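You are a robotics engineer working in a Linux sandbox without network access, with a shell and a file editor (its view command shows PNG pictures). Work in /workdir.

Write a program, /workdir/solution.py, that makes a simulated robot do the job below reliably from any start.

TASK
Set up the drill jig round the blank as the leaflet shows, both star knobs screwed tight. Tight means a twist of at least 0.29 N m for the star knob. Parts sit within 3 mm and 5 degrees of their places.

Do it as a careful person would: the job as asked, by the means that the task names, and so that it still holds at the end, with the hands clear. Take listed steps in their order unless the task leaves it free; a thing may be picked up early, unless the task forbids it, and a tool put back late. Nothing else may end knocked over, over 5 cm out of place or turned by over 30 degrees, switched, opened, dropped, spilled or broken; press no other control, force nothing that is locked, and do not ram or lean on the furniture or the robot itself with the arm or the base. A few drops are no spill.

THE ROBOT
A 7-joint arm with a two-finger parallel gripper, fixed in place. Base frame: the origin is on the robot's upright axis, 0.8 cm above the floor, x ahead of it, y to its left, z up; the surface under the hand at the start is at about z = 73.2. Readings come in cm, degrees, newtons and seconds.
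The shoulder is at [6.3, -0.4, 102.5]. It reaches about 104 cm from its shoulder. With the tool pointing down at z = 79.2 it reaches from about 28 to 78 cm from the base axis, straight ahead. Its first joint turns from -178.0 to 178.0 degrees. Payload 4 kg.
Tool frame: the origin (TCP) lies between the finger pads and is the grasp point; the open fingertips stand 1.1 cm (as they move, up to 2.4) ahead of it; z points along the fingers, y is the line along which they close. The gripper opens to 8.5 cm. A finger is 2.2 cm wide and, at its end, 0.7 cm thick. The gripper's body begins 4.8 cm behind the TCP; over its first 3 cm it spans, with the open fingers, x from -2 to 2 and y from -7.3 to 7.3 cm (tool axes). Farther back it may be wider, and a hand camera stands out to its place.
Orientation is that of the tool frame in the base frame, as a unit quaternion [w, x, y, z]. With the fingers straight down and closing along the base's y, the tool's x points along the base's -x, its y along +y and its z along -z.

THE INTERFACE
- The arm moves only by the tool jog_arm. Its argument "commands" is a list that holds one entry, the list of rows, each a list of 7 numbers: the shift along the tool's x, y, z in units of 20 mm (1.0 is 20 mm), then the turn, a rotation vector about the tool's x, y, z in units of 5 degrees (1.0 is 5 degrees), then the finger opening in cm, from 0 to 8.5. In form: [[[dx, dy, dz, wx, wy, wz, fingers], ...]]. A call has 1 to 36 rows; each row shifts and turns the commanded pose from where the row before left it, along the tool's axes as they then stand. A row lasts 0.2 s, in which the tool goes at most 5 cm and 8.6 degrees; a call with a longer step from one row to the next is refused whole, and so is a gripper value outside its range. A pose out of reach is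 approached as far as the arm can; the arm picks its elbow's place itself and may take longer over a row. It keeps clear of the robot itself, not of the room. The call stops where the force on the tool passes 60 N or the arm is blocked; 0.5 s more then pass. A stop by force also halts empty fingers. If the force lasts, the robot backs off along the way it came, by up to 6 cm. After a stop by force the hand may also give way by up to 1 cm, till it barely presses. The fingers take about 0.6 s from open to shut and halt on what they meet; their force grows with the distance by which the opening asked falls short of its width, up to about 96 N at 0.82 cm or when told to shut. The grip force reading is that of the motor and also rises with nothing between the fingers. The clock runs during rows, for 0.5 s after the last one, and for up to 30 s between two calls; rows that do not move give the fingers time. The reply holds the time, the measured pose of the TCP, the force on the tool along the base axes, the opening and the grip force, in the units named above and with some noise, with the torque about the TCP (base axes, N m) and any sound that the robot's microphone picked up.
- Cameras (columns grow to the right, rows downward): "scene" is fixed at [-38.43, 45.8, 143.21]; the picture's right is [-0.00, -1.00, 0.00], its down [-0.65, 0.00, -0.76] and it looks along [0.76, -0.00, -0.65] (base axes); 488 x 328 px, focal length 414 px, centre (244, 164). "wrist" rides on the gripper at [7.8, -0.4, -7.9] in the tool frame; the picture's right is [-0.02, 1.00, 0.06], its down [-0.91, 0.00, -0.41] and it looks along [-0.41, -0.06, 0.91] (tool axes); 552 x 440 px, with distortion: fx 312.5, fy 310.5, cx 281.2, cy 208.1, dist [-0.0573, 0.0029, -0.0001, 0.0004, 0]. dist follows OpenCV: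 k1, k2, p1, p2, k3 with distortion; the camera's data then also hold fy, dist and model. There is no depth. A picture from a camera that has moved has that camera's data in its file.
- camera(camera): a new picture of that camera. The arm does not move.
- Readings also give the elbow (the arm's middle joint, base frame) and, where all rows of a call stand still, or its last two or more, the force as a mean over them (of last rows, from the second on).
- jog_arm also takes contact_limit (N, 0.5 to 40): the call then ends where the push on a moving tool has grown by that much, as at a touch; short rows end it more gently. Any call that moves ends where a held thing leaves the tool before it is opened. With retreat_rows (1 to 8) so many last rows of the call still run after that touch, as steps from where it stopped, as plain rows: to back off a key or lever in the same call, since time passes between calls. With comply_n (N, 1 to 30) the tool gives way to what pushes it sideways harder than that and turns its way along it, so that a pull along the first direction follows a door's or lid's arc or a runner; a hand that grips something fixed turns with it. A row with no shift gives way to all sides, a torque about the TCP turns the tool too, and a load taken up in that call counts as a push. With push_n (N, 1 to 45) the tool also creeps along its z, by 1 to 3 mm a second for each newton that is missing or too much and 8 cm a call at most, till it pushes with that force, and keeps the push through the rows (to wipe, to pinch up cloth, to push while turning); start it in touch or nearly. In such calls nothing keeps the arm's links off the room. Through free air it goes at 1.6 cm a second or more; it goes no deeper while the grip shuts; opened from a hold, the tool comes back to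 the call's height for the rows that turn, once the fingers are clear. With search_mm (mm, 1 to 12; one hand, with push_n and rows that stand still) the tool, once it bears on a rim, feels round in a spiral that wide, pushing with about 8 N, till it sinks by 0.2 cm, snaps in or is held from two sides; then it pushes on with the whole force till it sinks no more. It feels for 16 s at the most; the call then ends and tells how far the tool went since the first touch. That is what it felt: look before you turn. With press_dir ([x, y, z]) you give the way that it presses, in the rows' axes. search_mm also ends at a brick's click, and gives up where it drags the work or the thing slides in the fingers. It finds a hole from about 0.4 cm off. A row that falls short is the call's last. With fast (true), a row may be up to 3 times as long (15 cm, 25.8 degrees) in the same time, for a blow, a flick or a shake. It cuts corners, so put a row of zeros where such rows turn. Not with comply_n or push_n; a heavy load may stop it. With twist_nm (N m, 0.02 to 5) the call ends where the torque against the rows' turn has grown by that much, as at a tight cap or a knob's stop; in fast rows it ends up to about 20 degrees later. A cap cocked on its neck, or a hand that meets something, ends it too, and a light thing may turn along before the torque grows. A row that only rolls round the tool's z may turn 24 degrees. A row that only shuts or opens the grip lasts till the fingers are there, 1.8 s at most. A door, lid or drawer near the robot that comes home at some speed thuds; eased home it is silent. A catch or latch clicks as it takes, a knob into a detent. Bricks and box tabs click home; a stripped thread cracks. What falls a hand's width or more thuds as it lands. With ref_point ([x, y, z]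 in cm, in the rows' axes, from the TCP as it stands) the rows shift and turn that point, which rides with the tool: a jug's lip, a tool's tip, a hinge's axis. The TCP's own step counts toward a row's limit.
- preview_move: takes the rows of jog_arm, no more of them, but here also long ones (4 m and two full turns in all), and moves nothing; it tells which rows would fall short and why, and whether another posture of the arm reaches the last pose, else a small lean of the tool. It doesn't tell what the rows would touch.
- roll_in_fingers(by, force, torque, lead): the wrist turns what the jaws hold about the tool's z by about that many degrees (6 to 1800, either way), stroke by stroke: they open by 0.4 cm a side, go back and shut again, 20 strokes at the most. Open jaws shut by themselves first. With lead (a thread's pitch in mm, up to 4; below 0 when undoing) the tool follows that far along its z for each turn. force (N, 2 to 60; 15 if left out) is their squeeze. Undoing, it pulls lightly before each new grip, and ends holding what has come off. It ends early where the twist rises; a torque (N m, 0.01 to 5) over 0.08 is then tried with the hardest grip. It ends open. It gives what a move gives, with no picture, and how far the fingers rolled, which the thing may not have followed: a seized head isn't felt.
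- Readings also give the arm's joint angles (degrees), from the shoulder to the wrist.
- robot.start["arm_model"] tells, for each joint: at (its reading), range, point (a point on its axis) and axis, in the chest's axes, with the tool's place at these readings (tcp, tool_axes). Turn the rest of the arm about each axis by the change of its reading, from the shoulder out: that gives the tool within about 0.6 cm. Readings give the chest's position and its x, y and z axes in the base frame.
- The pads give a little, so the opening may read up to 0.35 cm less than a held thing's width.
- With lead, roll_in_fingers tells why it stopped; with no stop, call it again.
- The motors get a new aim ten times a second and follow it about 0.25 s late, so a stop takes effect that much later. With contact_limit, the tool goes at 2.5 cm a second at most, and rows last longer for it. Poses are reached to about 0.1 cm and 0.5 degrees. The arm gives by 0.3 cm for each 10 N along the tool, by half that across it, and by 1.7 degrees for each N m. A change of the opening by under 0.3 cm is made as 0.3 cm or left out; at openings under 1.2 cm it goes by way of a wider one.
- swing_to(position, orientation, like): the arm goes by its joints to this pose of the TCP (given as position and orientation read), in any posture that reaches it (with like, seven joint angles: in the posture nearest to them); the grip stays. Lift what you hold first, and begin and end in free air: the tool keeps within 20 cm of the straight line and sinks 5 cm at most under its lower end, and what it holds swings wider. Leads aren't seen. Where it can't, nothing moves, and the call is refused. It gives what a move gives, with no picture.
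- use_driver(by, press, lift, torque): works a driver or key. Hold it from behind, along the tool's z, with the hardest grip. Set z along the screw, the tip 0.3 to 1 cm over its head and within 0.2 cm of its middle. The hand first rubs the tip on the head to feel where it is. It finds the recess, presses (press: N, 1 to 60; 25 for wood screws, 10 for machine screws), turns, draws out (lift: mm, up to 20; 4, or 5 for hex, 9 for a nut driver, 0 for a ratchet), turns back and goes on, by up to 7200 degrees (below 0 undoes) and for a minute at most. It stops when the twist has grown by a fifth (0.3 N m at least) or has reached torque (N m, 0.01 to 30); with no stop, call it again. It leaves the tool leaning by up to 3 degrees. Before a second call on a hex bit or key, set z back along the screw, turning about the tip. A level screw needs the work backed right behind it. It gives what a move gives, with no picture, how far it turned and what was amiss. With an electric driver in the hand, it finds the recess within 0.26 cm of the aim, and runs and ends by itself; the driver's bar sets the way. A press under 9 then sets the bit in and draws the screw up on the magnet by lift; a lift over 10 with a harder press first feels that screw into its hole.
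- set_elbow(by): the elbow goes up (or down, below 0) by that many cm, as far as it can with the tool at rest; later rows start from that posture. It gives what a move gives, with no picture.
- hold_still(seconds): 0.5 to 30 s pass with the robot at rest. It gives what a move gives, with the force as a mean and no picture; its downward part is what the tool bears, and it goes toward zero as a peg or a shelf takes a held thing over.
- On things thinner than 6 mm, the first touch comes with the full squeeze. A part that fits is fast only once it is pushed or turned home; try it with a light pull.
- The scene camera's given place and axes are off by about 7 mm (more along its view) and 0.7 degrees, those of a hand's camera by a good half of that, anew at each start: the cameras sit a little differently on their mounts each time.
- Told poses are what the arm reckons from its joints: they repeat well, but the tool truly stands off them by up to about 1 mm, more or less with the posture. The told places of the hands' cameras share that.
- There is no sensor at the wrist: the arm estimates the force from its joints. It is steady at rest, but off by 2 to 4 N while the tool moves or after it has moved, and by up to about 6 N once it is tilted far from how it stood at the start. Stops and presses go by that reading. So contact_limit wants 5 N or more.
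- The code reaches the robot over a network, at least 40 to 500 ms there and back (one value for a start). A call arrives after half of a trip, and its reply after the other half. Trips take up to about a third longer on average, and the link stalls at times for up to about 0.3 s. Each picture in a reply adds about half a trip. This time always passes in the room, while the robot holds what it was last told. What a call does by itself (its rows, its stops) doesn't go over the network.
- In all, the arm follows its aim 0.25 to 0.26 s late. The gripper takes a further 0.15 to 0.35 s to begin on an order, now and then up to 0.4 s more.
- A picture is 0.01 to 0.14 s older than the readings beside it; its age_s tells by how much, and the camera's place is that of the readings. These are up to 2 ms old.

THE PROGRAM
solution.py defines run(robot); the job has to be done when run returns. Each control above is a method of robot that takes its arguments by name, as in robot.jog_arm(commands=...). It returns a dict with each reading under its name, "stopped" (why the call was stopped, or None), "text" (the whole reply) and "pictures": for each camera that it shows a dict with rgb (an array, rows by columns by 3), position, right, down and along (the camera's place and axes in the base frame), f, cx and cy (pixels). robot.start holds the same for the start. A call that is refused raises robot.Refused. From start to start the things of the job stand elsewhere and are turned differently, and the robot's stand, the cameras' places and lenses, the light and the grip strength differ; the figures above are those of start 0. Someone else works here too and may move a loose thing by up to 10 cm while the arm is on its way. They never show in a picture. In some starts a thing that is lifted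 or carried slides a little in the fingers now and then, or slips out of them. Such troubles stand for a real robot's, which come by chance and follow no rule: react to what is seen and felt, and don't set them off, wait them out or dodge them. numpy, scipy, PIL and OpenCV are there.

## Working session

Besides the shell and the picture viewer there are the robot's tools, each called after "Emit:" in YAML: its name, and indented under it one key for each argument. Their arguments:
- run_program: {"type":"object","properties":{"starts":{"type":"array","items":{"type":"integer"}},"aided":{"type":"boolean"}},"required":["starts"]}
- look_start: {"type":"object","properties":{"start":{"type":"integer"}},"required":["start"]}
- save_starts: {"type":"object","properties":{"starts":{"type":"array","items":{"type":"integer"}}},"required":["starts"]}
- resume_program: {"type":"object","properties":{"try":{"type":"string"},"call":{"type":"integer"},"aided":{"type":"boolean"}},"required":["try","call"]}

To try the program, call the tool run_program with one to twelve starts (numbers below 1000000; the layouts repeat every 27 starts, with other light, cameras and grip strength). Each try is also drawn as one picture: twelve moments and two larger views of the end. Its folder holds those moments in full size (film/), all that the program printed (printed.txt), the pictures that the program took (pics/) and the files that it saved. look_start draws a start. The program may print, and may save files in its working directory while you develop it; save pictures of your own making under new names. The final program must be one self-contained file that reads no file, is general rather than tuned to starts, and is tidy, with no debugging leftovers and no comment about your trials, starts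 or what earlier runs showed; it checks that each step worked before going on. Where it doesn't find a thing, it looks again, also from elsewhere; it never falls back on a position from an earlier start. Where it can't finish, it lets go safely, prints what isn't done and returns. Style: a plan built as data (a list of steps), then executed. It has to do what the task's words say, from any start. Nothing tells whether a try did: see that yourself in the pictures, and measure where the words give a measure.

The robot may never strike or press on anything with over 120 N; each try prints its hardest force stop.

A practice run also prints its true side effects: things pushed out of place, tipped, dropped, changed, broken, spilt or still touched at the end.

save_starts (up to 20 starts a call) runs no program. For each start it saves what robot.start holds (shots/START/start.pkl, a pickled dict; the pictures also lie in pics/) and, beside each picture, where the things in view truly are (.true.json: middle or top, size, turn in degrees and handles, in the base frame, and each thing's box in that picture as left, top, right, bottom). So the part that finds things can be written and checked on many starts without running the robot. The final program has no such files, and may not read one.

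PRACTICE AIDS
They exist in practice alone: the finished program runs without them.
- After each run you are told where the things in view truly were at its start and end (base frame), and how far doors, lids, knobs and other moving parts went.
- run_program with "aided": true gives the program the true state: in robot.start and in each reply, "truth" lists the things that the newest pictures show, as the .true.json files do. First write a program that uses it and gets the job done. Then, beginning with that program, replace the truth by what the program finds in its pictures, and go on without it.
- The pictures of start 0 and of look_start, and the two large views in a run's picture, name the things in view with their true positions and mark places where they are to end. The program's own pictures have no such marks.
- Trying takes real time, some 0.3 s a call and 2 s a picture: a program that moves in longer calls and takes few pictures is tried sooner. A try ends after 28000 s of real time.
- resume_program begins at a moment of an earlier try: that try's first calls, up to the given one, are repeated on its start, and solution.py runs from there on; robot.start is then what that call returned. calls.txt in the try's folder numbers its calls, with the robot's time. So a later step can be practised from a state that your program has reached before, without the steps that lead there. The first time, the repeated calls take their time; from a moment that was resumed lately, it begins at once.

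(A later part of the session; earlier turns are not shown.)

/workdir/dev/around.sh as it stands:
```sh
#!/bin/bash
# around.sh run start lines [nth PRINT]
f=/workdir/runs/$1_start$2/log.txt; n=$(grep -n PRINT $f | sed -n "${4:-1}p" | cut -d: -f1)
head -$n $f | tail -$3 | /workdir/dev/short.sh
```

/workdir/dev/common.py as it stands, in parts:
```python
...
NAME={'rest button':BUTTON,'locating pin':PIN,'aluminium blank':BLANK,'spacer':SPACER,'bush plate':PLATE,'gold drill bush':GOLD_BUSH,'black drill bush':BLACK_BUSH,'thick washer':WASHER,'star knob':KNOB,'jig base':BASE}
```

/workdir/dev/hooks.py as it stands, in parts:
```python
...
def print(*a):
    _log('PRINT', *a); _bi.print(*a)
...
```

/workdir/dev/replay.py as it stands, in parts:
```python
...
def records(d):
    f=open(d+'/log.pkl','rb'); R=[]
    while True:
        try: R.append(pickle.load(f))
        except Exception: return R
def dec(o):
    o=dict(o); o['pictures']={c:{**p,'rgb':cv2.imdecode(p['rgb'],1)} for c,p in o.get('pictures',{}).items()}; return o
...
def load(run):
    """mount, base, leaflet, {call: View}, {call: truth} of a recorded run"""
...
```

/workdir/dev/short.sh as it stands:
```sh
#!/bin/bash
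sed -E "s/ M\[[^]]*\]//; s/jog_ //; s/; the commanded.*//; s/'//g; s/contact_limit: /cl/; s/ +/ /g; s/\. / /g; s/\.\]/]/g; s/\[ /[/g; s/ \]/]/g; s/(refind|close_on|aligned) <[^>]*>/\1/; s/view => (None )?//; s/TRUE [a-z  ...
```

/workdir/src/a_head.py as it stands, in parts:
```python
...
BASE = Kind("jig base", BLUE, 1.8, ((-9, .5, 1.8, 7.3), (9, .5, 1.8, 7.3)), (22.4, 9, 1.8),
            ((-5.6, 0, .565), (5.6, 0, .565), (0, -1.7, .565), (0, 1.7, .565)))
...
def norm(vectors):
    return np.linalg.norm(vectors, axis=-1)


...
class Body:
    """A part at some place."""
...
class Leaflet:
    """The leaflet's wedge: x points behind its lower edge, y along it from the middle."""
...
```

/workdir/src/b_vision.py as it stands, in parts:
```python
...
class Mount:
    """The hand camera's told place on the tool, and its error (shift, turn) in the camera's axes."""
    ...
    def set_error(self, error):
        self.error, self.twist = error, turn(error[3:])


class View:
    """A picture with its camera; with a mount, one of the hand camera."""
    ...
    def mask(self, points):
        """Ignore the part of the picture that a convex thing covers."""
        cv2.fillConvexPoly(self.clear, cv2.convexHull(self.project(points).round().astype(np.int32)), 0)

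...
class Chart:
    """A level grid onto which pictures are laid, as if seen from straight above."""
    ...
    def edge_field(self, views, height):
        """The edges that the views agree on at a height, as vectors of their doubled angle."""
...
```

```bash
cd /workdir && f=runs/011_start6/log.txt; n=$(grep -n "attempt #4" $f | head -1 | cut -d: -f1); sed -n "$n,$((n+27))p" $f | dev/short.sh; grep proud $f | dev/short.sh
```

```text
attempt #4:blank
pick <blank [21.59 58.27 74.8] y-141.6 t0.0 m1.00> #4:blank
 90 t208 n13 g8.5 -> <[21.67 58.28 81.65] [38.54 -0.08 -0.22]> F[0 -1 2] op8.47/0 
 91 pic 28
 refind <blank [21.59 58.24 74.8] y-141.4 t0.0 m1.00> ERR [-0.01 0.04 0] tilt 0 yaw -142.0
 92 t210 n2 g6.7 -> <[21.5 58.22 79.2] [38.43 -0.03 0.25]> F[0 -2 1] op6.69/0 
 93 t212 n6 g6.7 {cl12} -> <[21.61 58.26 77.13] [38.43 -0.03 0.25]> F[-0 -2 1] op6.69/0 
 94 t213 n1 g0.0 -> <[21.61 58.23 77.12] [38.43 -0.03 0.25]> F[1 -3 1] op5.40/64 
 close_on => None <blank [-0.01 0 2.32] y180.0 t180.0 m1.00>
 95 t214 n3 g0.0 -> <[21.58 58.22 78.62] [38.43 -0.03 0.25]> F[0 1 -2] op5.40/64 
insert #4:blank
 96 t221 n28 g0.0 -> <[37.16 42.5 81.98] [-27.77 0.28 -0.17]> F[1 -1 -2] op5.40/64 
 97 pic 29
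 see_held <blank [-0.01 0 2.32] y180.0 t180.0 m1.00><blank [37.16 42.49 79.66] y152.2 t0.4 m1.00>ERR [0.06 -0 0.56] tilt 0 yaw 152.0
 track_<base [37.11 42.54 74.83] y152.0 t0.0 m1.00> ERR [-0.09 0.04 0.03] tilt 0 yaw 152.0
 aligned => <[37.12 42.54 80.13] [-27.96 -0.03 0]> 
 98 t222 n1 g0.0 -> <[37.15 42.6 81.71] [-28.24 -0.06 0.22]> F[0 -1 -1] op5.40/64 
 99 t225 n14 g0.0 {cl8} -> <[37.2 42.45 80.7] [-27.91 -0.08 -0.14]> F[2 0 -1] op5.40/64 as was asked
 100 t227 n14 g0.0 {cl18} -> <[37.19 42.5 80.7] [-27.91 -0.08 -0.14]> F[0 -1 -2] op5.40/65 as was asked
 101 t229 n3 g0.0 -> <[37.06 42.48 81.91] [-27.91 -0.22 -0.06]> F[1 -1 -2] op5.40/65 
 102 pic 30
 see_held <blank [-0.01 0 2.32] y180.0 t180.0 m1.00><blank [37.04 42.49 79.59] y152.1 t0.2 m1.00>ERR [0.04 -0.01 0.59] tilt 0 yaw 152.0
 track_<base [37.09 42.53 74.82] y152.0 t0.0 m1.00> ERR [-0.11 0.03 0.02] tilt 0 yaw 152.0
 aligned => <[37.1 42.52 80.13] [-27.95 -0.03 0]> 
 103 t229 n1 g0.0 -> <[37.1 42.49 81.53] [-27.91 -0.08 -0.14]> F[-0 -0 -1] op5.40/64 
 104 t232 n12 g0.0 {cl8} -> <[37.19 42.52 80.66] [-27.91 -0.08 -0.14]> F[0 -1 -2] op5.40/65 as was asked
 105 t235 n14 g0.0 {cl18} -> <[37.2 42.52 80.66] [-27.91 -0.08 -0.14]> F[-1 -1 -2] op5.40/64 as was asked
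 106 t236 n3 g0.0 -> <[37.15 42.48 81.87] [-27.91 -0.22 -0.06]> F[2 -3 -4] op5.40/65 
 proud #0:button => 0.08 ERR [-0.08 -0.07 0.01] tilt 0 yaw -153.0
 proud #1:button => -0.03 ERR [0.04 -0.04 0.01] tilt 0 yaw -144.0
 proud #2:pin => -0.11 ERR [-0.02 0.06 0.01] tilt 0 yaw 34.0
 proud #3:pin => -0.11 ERR [-0.02 0.03 0.01] tilt 1 yaw 123.0
```

```bash
cd /workdir && python3 - <<'E'
exec(open('/workdir/dev/replay.py').read())
R=records('/workdir/runs/011_start4')
for i in (0,2,6,12,14,20,28,30,38,45,50,57,59,61,62): print(i,R[i][2].get('joint angles'),R[i][2].get('elbow'))
print(R[61][2]['text']); print(R[0][2]['arm_model'])
for s in (6,7,0):
    R=records(f'/workdir/runs/011_start{s}'); J=np.array([o['joint angles'] for n,k,o in R if 'joint angles' in o]); print(s,J[0],J.min(0),J.max(0))
E
```

```text
0 [-22.4, 25.6, -52.6, 89.2, 20.8, 75.4, 147.2] [22.08, -7.5, 140.6]
2 [19.5, 13.9, -11.6, 96.2, 6.1, 50.2, -8.8] [15.58, 2.81, 143.39]
6 [35.6, 43.4, 22.8, 70.6, -16.3, 69.0, -99.5] [30.02, 16.49, 132.89]
12 [3.4, 42.3, -32.8, 78.3, 23.3, 66.4, 95.0] [34.0, 1.01, 133.9]
14 [55.4, 24.2, 23.7, 103.1, 3.1, 26.4, -24.8] [16.4, 14.1, 140.82]
20 [83.5, 4.4, 36.3, 125.8, 19.3, 31.9, -48.6] [7.1, 3.5, 144.39]
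28 [157.6, -23.6, 136.3, 110.8, 40.8, 25.8, -33.9] [21.8, -4.79, 141.2]
30 [172.1, -54.4, 135.4, 79.0, 45.6, 51.7, -26.0] [39.8, -3.11, 127.4]
38 [173.5, -47.7, 134.3, 101.7, 53.6, 40.6, -40.3] [36.8, -1.9, 131.09]
45 None None
50 [173.5, -56.4, 126.8, 81.0, 46.8, 66.2, -31.3] [40.71, -2.41, 126.2]
57 [174.5, -60.0, 123.7, 79.2, 51.1, 67.8, -30.4] [42.1, -1.9, 123.99]
59 [175.3, -67.2, 94.7, 106.7, 68.9, 79.2, -85.1] [44.5, -1.89, 119.4]
61 [175.3, -68.4, 93.9, 107.2, 70.0, 80.2, -86.1] [44.91, -1.99, 118.5]
62 [175.3, -71.9, 92.8, 107.7, 73.4, 81.7, -87.7] [45.8, -2.09, 116.21]
t: 121.3
position: [39.04, 28.66, 82.9]
orientation: [-0.002, 0.993, 0.121, -0.002]
wrist_force: [2.2, -0.5, 1.3]
moment: [0.08, 0.36, -0.03]
opening: 3.12
grasp_force: 0.0
joint angles: [175.3, -68.4, 93.9, 107.2, 70.0, 80.2, -86.1]
elbow: [44.91, -1.99, 118.5]
out of reach, approached as far as the arm can: row 1 (row 1: joint 1 at its end (1 is at the shoulder); short by 0.9 cm and 0.0 degrees)
joints allow a turn about the tool's z of: [90.0, -260.0]
chest position: [-0.01, 0.02, 102.49]
chest axes: [[1.0, 0.0, 0.0], [0.0, 1.0, 0.0], [0.0, 0.0, 1.0]]
{'at': [-22.38, 25.59, -52.58, 89.22, 20.79, 75.42, 147.21], 'range': [[-175.0, 175.0], [-126.0, 126.0], [-175.0, 175.0], [2.0, 145.0], [-175.0, 175.0], [-117.0, 117.0], [-175.0, 175.0]], 'point': [[6.0, 0.0, -12.84], [5.79, -0.5, 0.0], [13.95, -4.55, 18.97], [22.08, -7.47, 38.17], [38.79, 3.96, 33.17], [47.41, 9.52, 30.52], [47.43, 9.54, 13.78]], 'axis': [[0.0, 0.0, 1.0], [0.3808, 0.9247, 0.0], [-0.3993, 0.1645, -0.9019], [-0.4309, 0.8347, 0.343], [-0.8146, -0.5233, 0.2501], [-0.5406, 0.8413, -0.0008], [-0.0018, -0.0002, 1.0]], 'slides': [False, False, False, False, False, False, False], 'tcp': [47.45, 9.54, -0.43], 'tool_axes': [[-1.0, 0.0011,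 -0.0018], [0.0011, 1.0, 0.0002], [0.0018, 0.0002, -1.0]]}
6 [-32.1  24.3 -65.9  86.5  22.2  83.6 145.7] [ -32.1   -4.4  -65.9   42.6  -60.4   16.4 -100.4] [110.6  66.9  53.  133.3  37.2  83.6 145.7]
7 [ 65.   18.5  -2.4  88.9   0.7  72.6 112.5] [   0.6    3.4  -24.6   16.2  -44.7   23.9 -167.2] [ 97.   77.3  56.7 128.2  17.2  88.1 114.2]
0 [ 33.9  19.3  -9.6  84.7   3.3  76.2 136.2] [  -1.2    5.5  -59.6   21.3  -34.6 -117.3 -175.7] [111.9 126.1 126.1 144.9 140.4  87.7 136.2]
```

```bash
cd /workdir && for r in 010_start2 010_start3 010_start5 010_start8 011_start6 011_start7; do echo $r; grep "see_held" runs/$r/log.txt | dev/short.sh | sed -E 's/see_held //; s/ y[-0-9.]+ t[na0-9.]+//g; s/><[^>]*>/ /; s/ yaw.*//' | tr '\n' ';' | cut -c1-1300; echo; done
```

```text
010_start2
 <button [-0.05 -0.01 3.94] m0.79 ERR [-0.09 -0.04 -0.14] tilt 0; <button [-0.05 -0 3.86] m0.78 ERR [-0.04 0 -0.06] tilt 1; <pin [-0.72 -0.01 3.87] m0.87 ERR [0.02 -0.03 -0.07] tilt 0;

010_start3
 <button [-0.06 -0.02 3.81] m0.68 ERR [-0.09 0.05 0.06] tilt 0;

010_start5
 <button [0.04 -0 3.78] m0.62 ERR [-0.03 0 0.07] tilt 0; <button [-0.14 -0.01 3.97] m0.66 ERR [-0.08 -0.03 -0] tilt 0; <pin [-0.15 0 3.89] m0.68 ERR [0.06 0.09 -0.03] tilt 0; <pin [-0.04 -0 3.87] m0.79 ERR [0.14 0.03 0.13] tilt 1; <blank [-0.05 -0 2.25] m1.00 ERR [0.03 0.04 0.02] tilt 0; <spacer [-0.01 -0 3.86] m0.72 ERR [-0.01 0 -0.02] tilt 0; <spacer [-0.05 0 3.8] m0.71 ERR [-0.01 0.12 0.23] tilt 0; <bush plate [0.01 -0 2.49] m0.97 ERR [0.1 0.01 0.06] tilt 0; <gold bush [-0.03 -0.02 3.88] m0.70 ERR [-0.04 0.01 0.04] tilt 0; <gold bush [-1.57 0.02 3.45] m0.58 ERR [-0.08 -0.01 -0.01] tilt 1; <gold bush [-0.11 -0.01 3.89] m0.71 ERR [0.05 -0.01 -0.02] tilt 0; <black bush [-0.07 -0.01 3.96] m0.62 ERR [0.1 -0.05 -0.03] tilt 0;

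010_start8
 <button [-0.03 -0 3.91] m0.60 ERR [-0.04 -0.04 0.03] tilt 0; <button [-0.26 0.01 3.96] m0.59 ERR [-0.02 -0.05 -0.03] tilt 2; <pin [-0.03 0.02 3.91] m0.64 ERR [0.05 0.04 -0.06] tilt 0;

011_start6
 <button [-0.08 0.01 3.84] m0.58 ERR [-0.05 -0.05 -0.02] tilt 1; <button [-0.06 0 3.89] m0.53 ERR [-0.01 -0.08 0.02] tilt 0; <pin [-0.06 0.01 3.95] m0.68 ERR [-0.04 0.02 -0.06] tilt 0; <pin [0.12 0 3.9] m0.66 ERR [0.12 -0.01 0.11] tilt 0; <blank [-0.01 0 2.32] m1.00 ERR [0.06 -0 0.56] tilt 0; <blank [-0.01 0 2.32] m1.00 ERR [0.04 -0.01 0.59] tilt 0; <blank [-0.01 0 2.32] m1.00 ERR [0.03 -0.01 0.55] tilt 0; <blank [-0.01 0 2.32] m1.00 ERR [-0 -0 0.48] tilt 0;

011_start7
 <button [-0.09 -0 3.87] m0.78 ERR [-0.09 0.03 -0.07] tilt 0; <pin [-0.18 -0 3.84] m0.81 ERR [-0.04 0.01 -0.06] tilt 1; <pin [-0.14 0 3.87] m0.76 ERR [-0.09 0.01 -0.12] tilt 1; <blank [-0.17 0 2.31] m0.95 ERR [-0.1 0.07 0.75] tilt 1; <spacer [-0.08 -0 3.81] m0.68 ERR [-0.05 -0.06 -0.14] tilt 0; <spacer [-0.14 0 3.83] m0.72 ERR [-0.02 -0.05 -0.16] tilt 0; <bush plate [-0.06 -0 2.5] m0.94 ERR [-0.1 0.03 -0.01] tilt 0; <gold bush [-0.1 0 3.95] m0.69 ERR [-0.15 -0.04 -0.13] tilt 0; <gold bush [-0.12 -0.02 3.98] m0.68 ERR [-0.09 0.06 -0.08] tilt 0; <black bush [-0.09 -0 3.9] m0.59 ERR [-0.05 -0.05 -0.11] tilt 0; <black bush [-0.87 -0.01 3.82] m0.74 ERR [-0.09 0.09 -0.1] tilt 0; <washer [0.11 -0.01 2.13] m0.77 ERR [-0.05 0.08 0.06] tilt 0; <washer [0.05 -0.01 2.22] m0.79 ERR [-0.06 0.11 0.03] tilt 1; <knob [0 0 3.91] m0.66 ERR [0 -0.01 2.13] tilt 0; <knob [-0.03 -0.01 3.88] m0.65 ERR [-0.19 -0.05 -0.16] tilt 0;
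```

```bash
cd /workdir
f=runs/011_start7/log.txt; n=$(grep -n "insert #13" $f | head -1 | cut -d: -f1); sed -n "$n,\$p" $f | dev/short.sh | grep -v -E "pic |aligned|close_on|refind"; dev/around.sh 011 7 9 2;  dev/around.sh 011 7 14 3; python3 - <<'E'
exec(open('/workdir/dev/replay.py').read())
R=records('/workdir/runs/011_start7')
for n,k,o in R:
    if n=='roll_in_fingers': print([l for l in o['text'].split('\n') if not l.startswith(('t:','position','orient','wrist_f','moment','opening','grasp','joint','elbow','chest'))], o['stopped'])
E
tail -5 runs/011_start7/printed.txt; ls runs/011_start7
```

```text
insert #13:washer
 252 t476 n36 g0.0 -> <[51.98 42.3 83.41] [59.75 -0.01 -0.26]> F[-0 -0 -0] op2.73/87 
 253 t477 n6 g0.0 -> <[50.72 47.06 83.75] [62.58 0.08 -0.32]> F[0 -0 -0] op2.73/87 
 see_held <washer [0.05 -0.01 2.22] y12.1 t179.8 m0.79><washer [50.74 47.1 81.53] y50.5 t0.4 m0.79>ERR [-0.06 0.11 0.03] tilt 1 yaw 132.0
 track_<base [53.31 38.48 73.8] y107.8 t0.0 m0.98> ERR [-0.09 -0.02 -0.1] tilt 0 yaw -72.0
 255 t478 n1 g0.0 -> <[50.7 46.85 83.72] [62.52 0.08 -0.31]> F[-1 0 0] op2.73/87 
 256 t482 n15 g0.0 {cl8} -> <[50.55 46.87 81.91] [62.52 0.17 -0.37]> F[2 0 -0] op2.73/87 
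 257 t484 n12 g0.0 {cl18} -> <[50.57 46.91 81.91] [62.67 0.35 -0.08]> F[0 -0 1] op2.73/87 as was asked
 258 t485 n1 g3.8 -> <[50.51 46.86 81.86] [62.67 0.35 -0.08]> F[1 0 1] op3.87/0 
 259 t487 n3 g3.8 -> <[50.44 46.96 85.86] [62.58 0.08 -0.32]> F[0 -0 -0] op3.87/0 
 track_<base [53.33 38.48 73.81] y107.8 t0.0 m1.00> ERR [-0.07 -0.02 -0.09] tilt 0 yaw -72.0
 proud #13:washer => 0.03 ERR [-0.06 -0.02 -0.12] tilt 0 yaw 132.0
attempt #14:knob
pick <knob [47.31 53.84 73.8] y51.2 t0.0 m0.84> #14:knob
 261 t490 n10 g6.2 -> <[47.43 53.82 82.06] [111.03 -0.12 -0.22]> F[-0 0 0] op6.19/0 
 263 t491 n2 g5.2 -> <[47.2 53.7 79.87] [111.51 0.35 0.1]> F[0 -0 0] op5.20/0 
 264 t492 n6 g5.2 {cl12} -> <[47.29 53.79 77.61] [111.51 -0.26 0.38]> F[-1 0 -0] op5.20/0 
 265 t494 n1 g0.0 -> <[47.32 53.79 77.71] [111.35 -0.41 -0]> F[1 -0 3] op3.87/87 
 266 t495 n3 g0.0 -> <[47.35 53.76 79.14] [111.35 -0.38 0.15]> F[-1 -0 -2] op3.87/87 
insert #14:knob
 267 t502 n30 g0.0 -> <[56.12 30.11 85.64] [32.99 -0.36 -0.01]> F[-1 -0 -0] op3.87/87 
 see_held <knob [0 0 3.91] y59.8 t179.6 m0.66><knob [56.1 30.09 81.73] y-26.8 t0.1 m0.66>ERR [0 -0.01 2.13] tilt 0 yaw -37.0
 track_<base [53.31 38.53 73.8] y107.6 t0.0 m1.00> ERR [-0.09 0.03 -0.1] tilt 0 yaw -72.0
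 269 t503 n1 g0.0 -> <[55.96 30.11 85.33] [33.1 -0.36 -0.01]> F[0 -1 -1] op3.87/87 
 270 t506 n13 g0.0 {cl8} -> <[55.96 30.1 84.86] [33.1 -0.36 -0.01]> F[-0 0 -1] op3.87/86 as was asked
tighten #14:knob
 271 t507 n4 g0.0 {push_n: 8} -> <[55.96 30.1 84.86] [32.63 -0.36 -0.01]> F[-2 -1 8] op3.87/87 
 272 t573 roll n1 g0.0 {by: 1080, force: 20, torque: 0.45, lead: 1.5} -> <[56.02 30.12 84.75] [-157.16 0.2 -0.16]> F[0 -0 -0] op5.77/0 910.0
 273 t634 roll n1 g0.0 {by: 1080, force: 20, torque: 0.45, lead: 1.5} -> <[56 30.09 84.75] [-157.63 -0.85 -0.18]> F[0 -0 0] op5.72/0 720.0
 274 t695 roll n1 g0.0 {by: 1080, force: 20, torque: 0.45, lead: 1.5} -> <[56.02 30.16 84.7] [-157.85 -0.63 0.36]> F[-1 -1 0] op5.72/0 720.0
 275 t719 roll n1 g0.0 {by: 1080, force: 20, torque: 0.45, lead: 1.5} -> <[55.95 30.17 84.76] [34.45 0.75 -1.07]> F[0 1 0] op5.67/0 the twist at the wrist rose to the tor
 276 t720 n1 g6.8 -> <[55.95 30.17 84.77] [34.45 0.75 -1.07]> F[0 1 0] op6.81/0 
 277 t722 n3 g6.8 -> <[55.97 30.19 88.82] [34.45 0.75 -1.07]> F[-1 0 -1] op6.81/0 
 track_<base [53.33 38.52 73.79] y107.6 t0.0 m0.95> ERR [-0.07 0.02 -0.11] tilt 0 yaw -72.0
 proud #14:knob => 0.12 ERR [-0.11 0.01 0.37] tilt 0 yaw -37.0
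attempt #15:knob
pick <knob [54.51 1.92 73.8] y70.9 t0.0 m0.73> #15:knob
 279 t725 n11 g6.2 -> <[54.61 1.92 82.21] [11.14 0.11 -0.01]> F[-0 0 -0] op6.19/0 
 281 t726 n2 g5.2 -> <[54.44 2.08 79.75] [11.25 0.1 -0.13]> F[1 0 0] op5.20/0 
 282 t728 n6 g5.2 {cl12} -> <[54.47 1.98 77.59] [11.14 -0.45 0.16]> F[-1 0 0] op5.20/0 
 283 t730 n1 g0.0 -> <[54.44 1.98 77.68] [11.14 -0.45 0.16]> F[0 -1 1] op3.87/87 
 284 t731 n3 g0.0 -> <[54.47 1.99 79.17] [11.14 -0.45 0.16]> F[-0 -1 -1] op3.87/86 
insert #15:knob
 285 t739 n36 g0.0 -> <[51.65 35.13 85.73] [37.92 -0.25 -0.03]> F[-0 -1 -1] op3.87/87 
 286 t742 n13 g0.0 -> <[50.65 46.89 85.52] [47.39 -0.45 -0.18]> F[-1 -1 -1] op3.87/86 
 see_held <knob [-0.03 -0.01 3.88] y-60.2 t179.6 m0.65><knob [50.62 46.84 81.64] y107.6 t0.2 m0.65>ERR [-0.19 -0.05 -0.16] tilt 0 yaw 78.0
 track_<base [53.32 38.46 73.81] y107.7 t0.0 m1.00> ERR [-0.08 -0.04 -0.09] tilt 0 yaw -72.0
 288 t743 n1 g0.0 -> <[50.65 46.88 85.28] [47.39 -0.45 -0.18]> F[-0 0 -2] op3.87/87 
 289 t745 n12 g0.0 {cl8} -> <[50.62 46.89 84.75] [47.39 -0.56 -0.13]> F[1 -2 -0] op3.87/87 as was asked
tighten #15:knob
 290 t746 n4 g0.0 {push_n: 8} -> <[50.63 46.88 84.72] [47.39 -0.42 0.18]> F[-5 -1 6] op3.87/86 
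 291 t811 roll n1 g0.0 {by: 1080, force: 20, torque: 0.45, lead: 1.5} -> <[50.78 46.9 84.57] [-122.62 -0.32 -0.35]> F[0 0 -1] op5.77/0 890.0
 292 t873 roll n1 g0.0 {by: 1080, force: 20, torque: 0.45, lead: 1.5} -> <[50.6 46.94 84.41] [-123.64 -0.3 0.16]> F[-0 -1 0] op5.77/0 720.0
 293 t935 roll n1 g0.0 {by: 1080, force: 20, torque: 0.45, lead: 1.5} -> <[50.77 46.93 84.38] [-123.69 -0.45 0.37]> F[-1 -1 -0] op5.77/0 720.0
 294 t960 roll n1 g0.0 {by: 1080, force: 20, torque: 0.45, lead: 1.5} -> <[50.61 46.91 84.39] [-20.85 0.45 0.08]> F[0 -1 0] op5.72/0 the twist at the wrist rose to the to
 295 t961 n1 g6.8 -> <[50.61 46.91 84.39] [-20.85 0.45 0.08]> F[0 -1 0] op6.84/0 
 296 t962 n3 g6.8 -> <[50.64 46.86 88.39] [-20.85 0.45 0.08]> F[0 -0 -0] op6.84/0 
 track_<base [53.26 38.48 73.79] y107.7 t0.0 m0.94> ERR [-0.14 -0.02 -0.11] tilt 0 yaw -72.0
 proud #15:knob => 0.09 ERR [-0.12 -0.02 -0.13] tilt 0 yaw -171.0
let_go
 298 t963 n1 g7.9 -> <[50.62 46.87 88.36] [-20.85 0.45 0.08]> F[0 0 -0] op7.93/0 
 299 t964 n1 g7.9 -> <[50.66 46.85 91.79] [-20.85 0.45 0.08]> F[1 -0 -2] op7.93/0 
 refind <button [75.48 19.79 73.8] y30.0 t0.0 m0.84> ERR [-0.02 -0.01 -0.1] tilt 0 yaw 24.0
 52 t102 n2 g3.0 -> <[75.41 19.78 79.76] [18.3 3.84 0.08]> F[-0 -0 -0] op3.07/0 
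 53 t104 n6 g3.0 {cl12} -> <[75.41 19.82 77.57] [17.86 4.15 -0.19]> F[-0 0 0] op3.07/0 
 54 t105 n1 g0.0 -> <[75.42 19.82 77.6] [17.86 4.26 -0.21]> F[-0 1 1] op1.77/86 
 close_on => None <button [-0.23 -0 3.79] y-12.2 t175.7 m0.84>
 55 t106 n3 g0.0 -> <[75.46 19.75 79.13] [17.86 4.26 -0.21]> F[-0 -1 -1] op1.77/86 
insert #0:button
 56 t108 n34 g0.0 -> <[74.25 20.73 81.86] [18.67 4.26 -0.24]> F[0 2 0] op0.00/69 stopped in row 4: the held thing left the tool
PRINT the button left the fingers
 105 t196 n1 g0.0 -> <[36.64 66.74 76.11] [11.71 4.05 0.16]> F[-0 0 -1] op5.28/84 
 close_on => None <blank [-0.17 0 2.31] y180.0 t175.9 m0.95>
 106 t198 n3 g0.0 -> <[36.66 66.77 77.6] [11.71 4.05 0.16]> F[-0 0 -2] op5.28/84 
insert #4:blank
 107 t206 n36 g0.0 -> <[53.72 38.66 83.94] [108.07 4.04 0.1]> F[-0 -0 -2] op5.28/84 
 108 t206 n2 g0.0 -> <[53.7 38.67 80.76] [108.07 4.04 0.1]> F[-1 -1 -2] op5.28/84 
 109 pic 36
 see_held <blank [-0.17 0 2.31] y180.0 t175.9 m0.95><blank [53.7 38.67 78.45] y-71.9 t0.1 m0.95>ERR [-0.1 0.07 0.75] tilt 1 yaw -72.0
 track_<base [53.58 38.59 73.81] y108.1 t0.0 m1.00> ERR [-0.02 -0.01 -0.09] tilt 0 yaw -72.0
 aligned => <[53.58 38.59 79.05] [108.15 4.05 0]> 
 110 t207 n1 g0.0 -> <[53.55 38.64 80.71] [108.24 3.92 -0.14]> F[-1 2 0] op5.28/83 
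 111 t210 n14 g0.0 {cl8} -> <[53.53 38.65 79.96] [108.17 4.27 -0.03]> F[-0 4 0] op5.28/84 as was asked
 112 t223 n4 g0.0 {push_n: 10, search_mm: 3} -> <[54.44 38.79 80.68] [108.92 4.09 -0.6]> F[10 4 10] op2.21/24 stopped in row 4: the held thing left the tool
PRINT the blank left the fingers
['mean force: [0.39, -0.07, -0.44]', 'fingers rolled: 910.0', 'strokes: 6'] None
['mean force: [0.32, 0.34, 0.13]', 'fingers rolled: 720.0', 'strokes: 5'] None
['mean force: [-0.8, -0.88, 0.04]', 'fingers rolled: 720.0', 'strokes: 5'] None
['mean force: [-0.51, 0.9, 2.77]', 'fingers rolled: 41.0', 'strokes: 2', 'stopped: the twist at the wrist rose to the torque asked for'] the twist at the wrist rose to the torque asked for
['mean force: [0.37, 0.05, -1.38]', 'fingers rolled: 890.0', 'strokes: 6'] None
['mean force: [0.19, -0.87, -0.05]', 'fingers rolled: 720.0', 'strokes: 5'] None
['mean force: [-0.72, -0.07, 0.08]', 'fingers rolled: 720.0', 'strokes: 5'] None
['mean force: [-0.16, -0.76, 0.15]', 'fingers rolled: 70.0', 'strokes: 3', 'stopped: the twist at the wrist rose to the torque asked for'] the twist at the wrist rose to the torque asked for
the rest button is not where it was
the rest button left the fingers
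the blank left the fingers
no blank is in sight
calls.txt
film
film.png
log.pkl
log.txt
pics
printed.txt
solution.py
```

```bash
cd /workdir && grep -E " roll |track_jig" runs/011_start4/log.txt | tail -14 | dev/short.sh; grep -i -E "sound|crack" runs/011_start4/log.txt | head; for s in 0 1 9 17; do grep -B1 "close_on <star" runs/011_start$s/log.txt | grep -o "op[0-9.]*/[0-9]*" | tr '\n' ' '; done; python3 dev/replay.py 3 011/6:91,97 011/7:109,268,278,297
```

```text
 track_<base [56.24 22.56 74.7] y101.4 t0.0 m0.96> ERR [-0.06 -0.04 -0] tilt 0 yaw -79.0
 track_<base [56.22 22.55 74.7] y101.5 t0.0 m1.00> ERR [-0.08 -0.05 0] tilt 0 yaw -79.0
 track_<base [56.23 22.58 74.7] y101.5 t0.0 m1.00> ERR [-0.07 -0.02 0] tilt 0 yaw -79.0
 track_<base [56.23 22.61 74.7] y101.4 t0.0 m1.00> ERR [-0.07 0.01 0] tilt 0 yaw -79.0
 430 t802 roll n1 g0.0 {by: 1080, force: 20, torque: 0.45, lead: 1.5} -> <[58.11 13.27 85.79] [-89.41 -0.55 4.3]> F[2 -2 1] op6.12/0 820.0
 431 t863 roll n1 g0.0 {by: 1080, force: 20, torque: 0.45, lead: 1.5} -> <[58.14 13.24 85.38] [-119.19 -2.42 3.81]> F[-1 -1 -0] op6.17/0 750.0
 432 t919 roll n1 g0.0 {by: 1080, force: 20, torque: 0.45, lead: 1.5} -> <[58.06 13.33 85.11] [-22.56 4.14 1.53]> F[1 -2 1] op6.00/0 the twist at the wrist rose to the to
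 track_<base [56.27 22.63 74.69] y101.4 t0.0 m0.89> ERR [-0.03 0.03 -0.01] tilt 0 yaw -78.0
 466 t965 roll n1 g0.0 {by: 90, force: 20, torque: 0.7, lead: 1.5} -> <[50.19 34.73 92.55] [62.2 11.53 0.01]> F[1 0 2] op0.00/27 the jaws are shut, and hold nothing 0.0
 track_<base [56.28 22.47 74.7] y101.6 t0.0 m1.00> ERR [-0.02 -0.13 -0] tilt 0 yaw -78.0
 471 t972 roll n1 g0.0 {by: 90, force: 20, torque: 1.0, lead: 1.5} -> <[50.28 34.61 96.34] [61.12 11.32 -0.02]> F[2 -2 2] op0.00/25 the jaws are shut, and hold nothing 0.
 track_<base [56.28 22.51 74.69] y101.6 t0.0 m1.00> ERR [-0.02 -0.09 -0.01] tilt 0 yaw -78.0
 476 t979 roll n1 g0.0 {by: 90, force: 20, torque: 1.5, lead: 1.5} -> <[50.48 34.47 98.03] [60.34 11.83 0.03]> F[0 0 2] op0.00/24 the jaws are shut, and hold nothing 0.0
 track_<base [56.31 22.51 74.69] y101.6 t0.0 m1.00> ERR [0.01 -0.09 -0.01] tilt 0 yaw -78.0
op3.71/96 op4.28/36 op4.28/36 op3.88/75 op4.20/68 op4.20/67 
```

View /tmp/a.png

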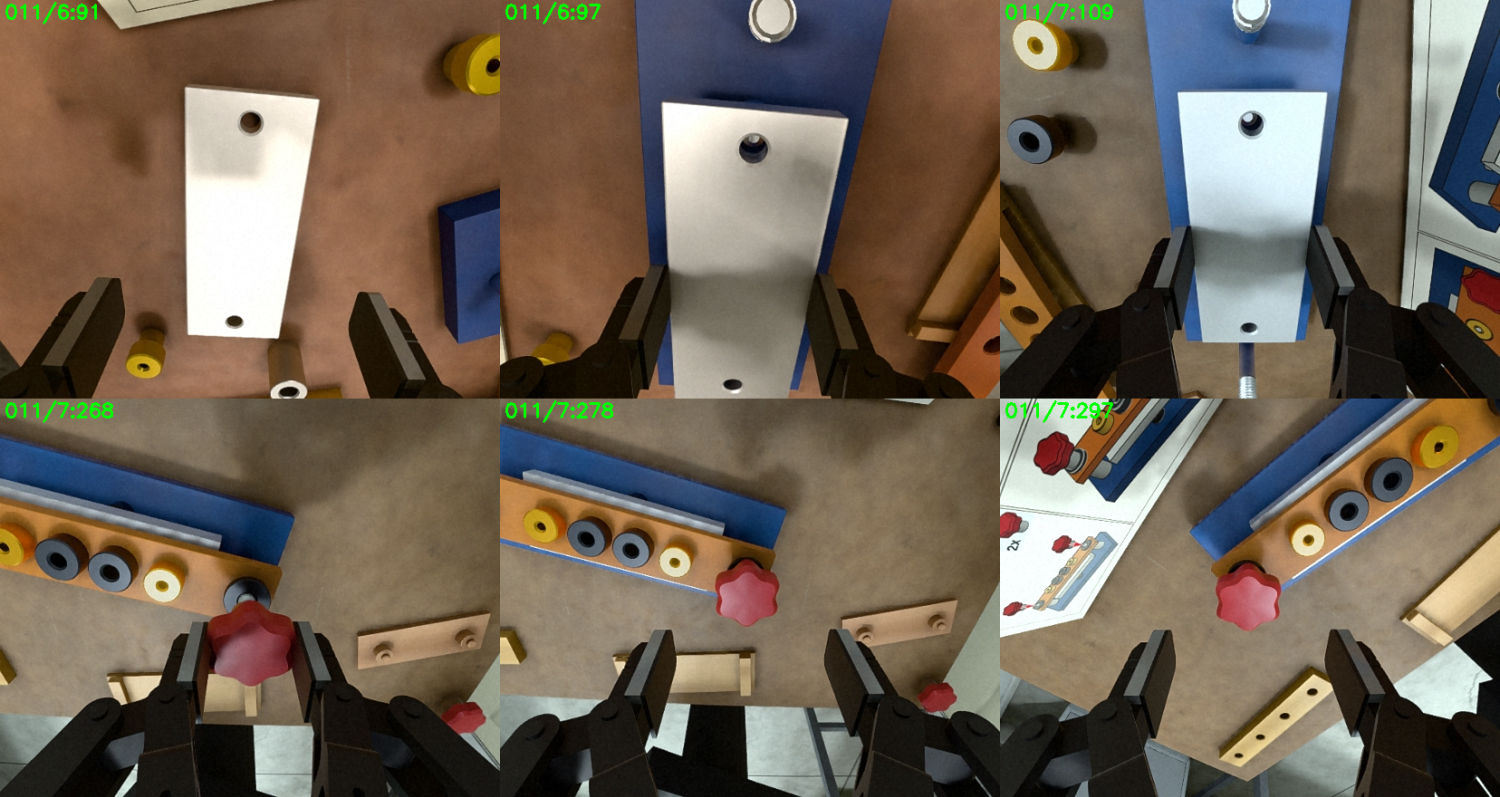

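```bash
cd /workdir; python3 - <<'E'
import json,glob,collections
S=collections.defaultdict(set)
for f in glob.glob('shots/*/**/*.true.json',recursive=True):
    d=json.load(open(f)); d=d if isinstance(d,list) else d.get('things',d)
    for t in d:
        S[t['name']].add((tuple(t['size']),t.get('tilt'),round(t['foot_top_z'][1]-t['foot_top_z'][0],1)))
print(list(S))
for n in S:
    print(n,collections.Counter(t for _,t,_ in S[n]).most_common(), sorted({h for _,_,h in S[n]}), sorted(S[n])[0][0],sorted(S[n])[-1][0])
E
cat dev/t12.py
```

```text
['jig base', 'locating pin', 'rest button', 'aluminium blank', 'bush plate', 'gold drill bush', 'black drill bush', 'spacer', 'thick washer', 'star knob']
jig base [(0, 23)] [6.9, 7.0, 7.1, 7.2, 7.3, 7.4, 7.5, 7.6, 7.8, 7.9] (20.9, 8.4, 6.8) (24.3, 9.7, 7.9)
locating pin [(0, 12)] [3.1, 3.2, 3.3, 3.4, 3.5, 3.6] (1.7, 1.7, 3.1) (1.9, 1.9, 3.6)
rest button [(0, 11)] [2.2, 2.3, 2.4, 2.5] (1.7, 1.7, 2.2) (1.9, 1.9, 2.5)
aluminium blank [(0, 21)] [1.1, 1.2, 1.3] (12.7, 5.0, 1.1) (14.7, 5.8, 1.3)
bush plate [(0, 22)] [0.9, 1.0, 1.1] (19.8, 3.7, 0.9) (23.0, 4.3, 1.1)
gold drill bush [(0, 9)] [2.2, 2.3, 2.4, 2.5] (2.0, 2.0, 2.2) (2.3, 2.3, 2.5)
black drill bush [(0, 10)] [2.2, 2.3, 2.4, 2.5] (2.2, 2.2, 2.2) (2.6, 2.6, 2.5)
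spacer [(0, 12)] [2.8, 2.9, 3.0, 3.1, 3.2] (2.1, 2.1, 2.8) (2.4, 2.4, 3.2)
thick washer [(0, 8), (1, 1)] [0.4, 0.5, 0.6] (2.6, 2.6, 0.5) (3.0, 3.0, 0.5)
star knob [(0, 13)] [2.9, 3.0, 3.1, 3.2, 3.3, 3.4] (3.7, 3.7, 2.9) (4.3, 4.3, 3.4)
exec(open('/workdir/dev/common.py').read())
ims=[]
for i in (0,1,22,26,15,3):
    d='runs/005_start%d'%i
    L,m,base,V,V2,T=load5(d); t0=time.time()
    lf=find_leaflet(V,base,heading(base.at-[6,0,0]))
    for v in V+V2: v.mask(lf.points)
    chart=Chart(lf.at-10*lf.axes[:,0],lf.axes,30,46,.12); tt=table_tint(V,base)
    F=find_parts(V2,chart,base,tt,[s.kind for s in PLAN]); t0=time.time()
    cl,room=find_room(V2,chart,[base]+F,tt); print(time.time()-t0,len(cl),len(room))
    lay=[chart.lay(v,base.at[2]+1) for v in V2]; im=(sum(a*b[...,None] for a,b in lay)/np.maximum(sum(b*1 for a,b in lay),1)[...,None]).clip(0,255).astype(np.uint8)[...,::-1].copy()
    c=lambda p:tuple((((p-chart.points[0,0])@chart.axes)[:2]/chart.cell).round().astype(int).tolist())
    for p in cl: cv2.circle(im,c(p),1,(255,0,0) if p[2]-base.at[2]<2 else (255,0,255) if p[2]-base.at[2]<3 else (0,0,255),-1)
    for p in room:
        if p[3]>2.5: cv2.circle(im,c(p[:3]),2,(0,255,0) if p[3]>4 else (0,120,0),-1)
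    ims.append(im)
cv2.imwrite('/tmp/a.png',np.vstack([np.hstack(ims[:3]),np.hstack(ims[3:])]))
```

```bash
cd /workdir && python3 - <<'E'
exec(open('/workdir/dev/replay.py').read())
import collections
S=collections.defaultdict(set)
for d in sorted(glob.glob('runs/01[01]_start*')):
    f=open(d+'/log.pkl','rb')
    for i in range(60):
        try: n,k,o=pickle.load(f)
        except Exception: break
        for t in o.get('truth') or []:
            if t['name'] not in NAME: S[t['name']].add((tuple(t['size']),t.get('tilt'),round(t['foot_top_z'][1]-t['foot_top_z'][0],1)))
for n in S: print(n,sorted(S[n])[:1],sorted(S[n])[-1:],sorted({(t,h) for _,t,h in S[n]}))
E
cat > dev/t21.py <<'E'
exec(open('/workdir/dev/replay.py').read())
ims=[]
for run in ('010/5','011/7','011/1','011/17','011/9','010/3'):
    m,base,lf,tt,ks,V,T,R=load(run); views=[V[k] for k in ks[6:14]]
    chart=Chart(lf.at-10*lf.axes[:,0],lf.axes,30,46,.12)
    lay=[chart.lay(v,base.at[2]+1) for v in views]; im=(sum(a*b[...,None] for a,b in lay)/np.maximum(sum(b*1 for a,b in lay),1)[...,None]).clip(0,255).astype(np.uint8)[...,::-1].copy()
    low=np.hypot(*chart.edge_field(views,base.at[2]+.8))>.3
    im[low]=(255,255,0)
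    for h,c in ((1.2,(255,0,0)),(2.4,(255,0,255)),(3.6,(0,0,255))): im[np.hypot(*chart.edge_field(views,base.at[2]+h))>.6]=c
    ims.append(im); del R
cv2.imwrite('/tmp/a.png',np.vstack([np.hstack(ims[:3]),np.hstack(ims[3:])]))
E
python3 dev/t21.py
```

```text
(no output)
```

View /tmp/a.png

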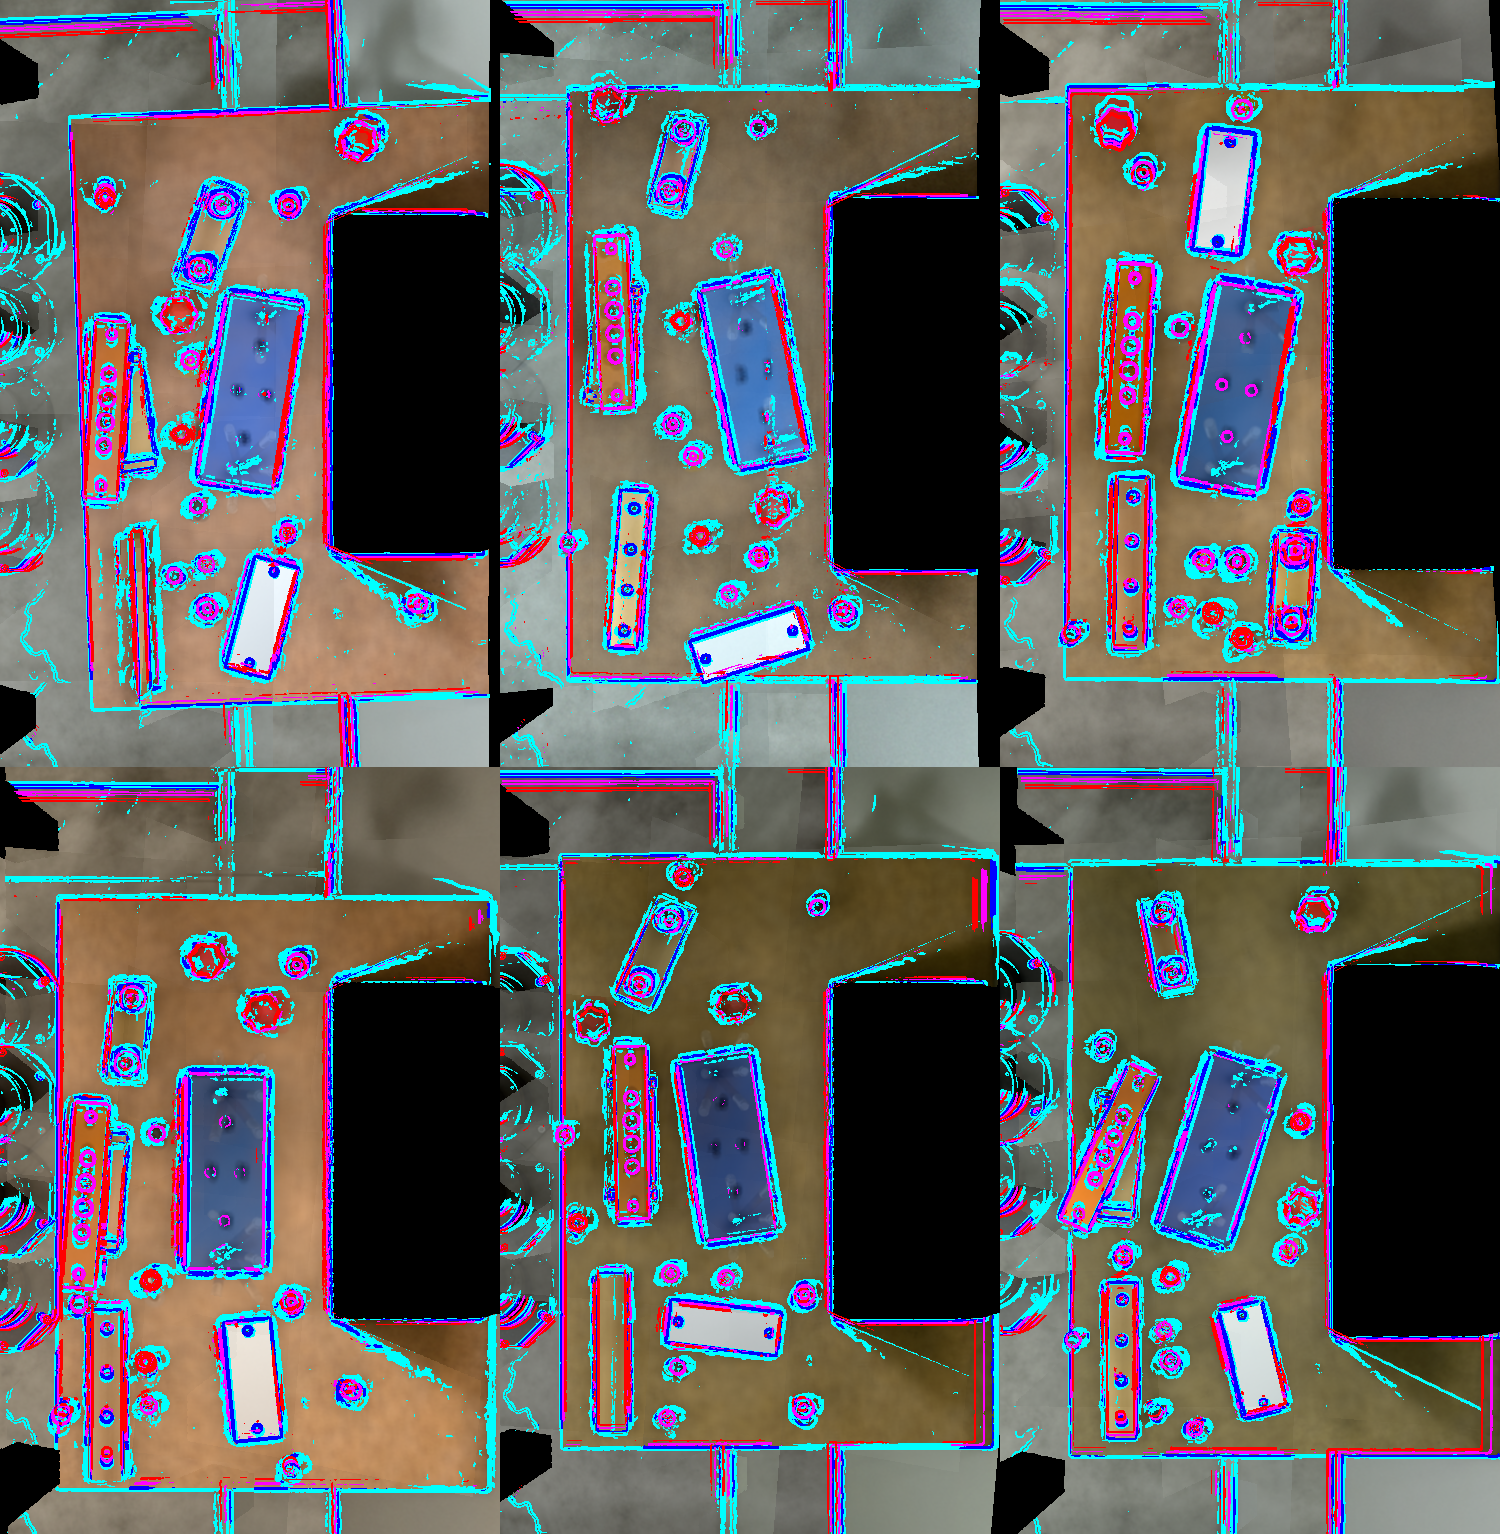

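```bash
cd /workdir && grep -E "FINAL|CLOSE" runs/011_start{0,1,9,17}/log.txt | tr '\n' ' '; cat > dev/t22.py <<'E'
exec(open('/workdir/dev/replay.py').read())
D={}
for run,n in (('011/0',0),('011/1',0),('011/9',0),('011/17',0),('010/2',75),('010/3',35),('010/8',80)):
    m,base,lf,tt,ks,V,T,R=load(run)
    if not n: n=int([l for l in open('/workdir/runs/%s_start%s/log.txt'%tuple(run.split('/'))) if l.startswith('FINAL')][0].split()[-1])
    ks=[k for k in ks if k>n]; TT=[]
    for k in ks[:8]:
        for th in T[k] or []:
            if th['name'] in NAME and not any(u['name']==th['name'] and norm(np.array(u['centre'])-th['centre'])<1 for u in TT): TT.append(th)
    P=[dec(R[k][2])['pictures']['wrist'] for k in ks[:8 if run<'011' else None]]
    D[run]=dict(start=dec(R[0][2]),err=m.error,base=(base.at,base.axes,base.scale),lf=(lf.at,lf.axes,lf.half),tt=tt,P=P,T=TT)
    print(run,len(P),len(TT),[(t['name'].split()[-1],t['tilt'],round(float(t['centre'][2]-base.at[2]),1)) for t in TT if t['tilt']>5])
pickle.dump(D,open('/workdir/dev/fallen.pkl','wb'))
E
python3 dev/t22.py; cat >> dev/replay.py <<'E'
def fallen(run,file='fallen'):
    d=pickle.load(open('/workdir/dev/%s.pkl'%file,'rb'))[run]; m=Mount(d['start'],d['start']['pictures']['wrist']); m.set_error(d['err']); lf=Leaflet(*d['lf']); V=[]
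    for p in d['P']: v=View(p,m,8.5); v.mask(lf.points); v.rgb=p['rgb']; V.append(v)
    return Body(BASE,*d['base']),lf,d['tt'],V[:8],V[8:],d['T']
def mosaic(chart,views,z):
    lay=[chart.lay(v,z) for v in views]; w=np.array([b/(1+norm((chart.points-v.eye)[...,:2])) for (a,b),v in zip(lay,views)]).argmax(0)
    return np.take_along_axis(np.array([a*b[...,None] for a,b in lay]),w[None,...,None],0)[0].clip(0,255).astype(np.uint8)[...,::-1].copy()
E
python3 - <<'E'
exec(open('/workdir/dev/replay.py').read())
ims=[]
for run in ('011/0','011/1','011/9','011/17'):
    base,lf,tt,V,C,T=fallen(run); ims.append(mosaic(Chart(lf.at-14*lf.axes[:,0],lf.axes,20,40,.09),V,base.at[2]+1.2))
cv2.imwrite('/tmp/a.png',np.hstack(ims))
E
```

```text
runs/011_start0/log.txt:FINAL SURVEY 164 runs/011_start0/log.txt:CLOSE 180 runs/011_start1/log.txt:FINAL SURVEY 164 runs/011_start1/log.txt:CLOSE 180 runs/011_start9/log.txt:FINAL SURVEY 157 runs/011_start9/log.txt:CLOSE 173 runs/011_start17/log.txt:FINAL SURVEY 160 runs/011_start17/log.txt:CLOSE 176 011/0 37 16 [('pin', 90, 0.9), ('button', 180, 1.1), ('bush', 75, 1.0), ('bush', 90, -72.8)]
011/1 36 17 [('button', 180, 1.4), ('pin', 90, 1.1), ('button', 69, 1.0), ('bush', 98, 1.5), ('bush', 75, 1.2), ('spacer', 90, 1.3), ('knob', 62, -72.2), ('knob', 62, 1.8)]
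011/9 20 0 []
011/17 11 0 []
010/2 8 16 [('pin', 90, 1.1)]
010/3 8 16 [('button', 90, 0.8)]
010/8 8 16 [('pin', 90, 3.0)]
```

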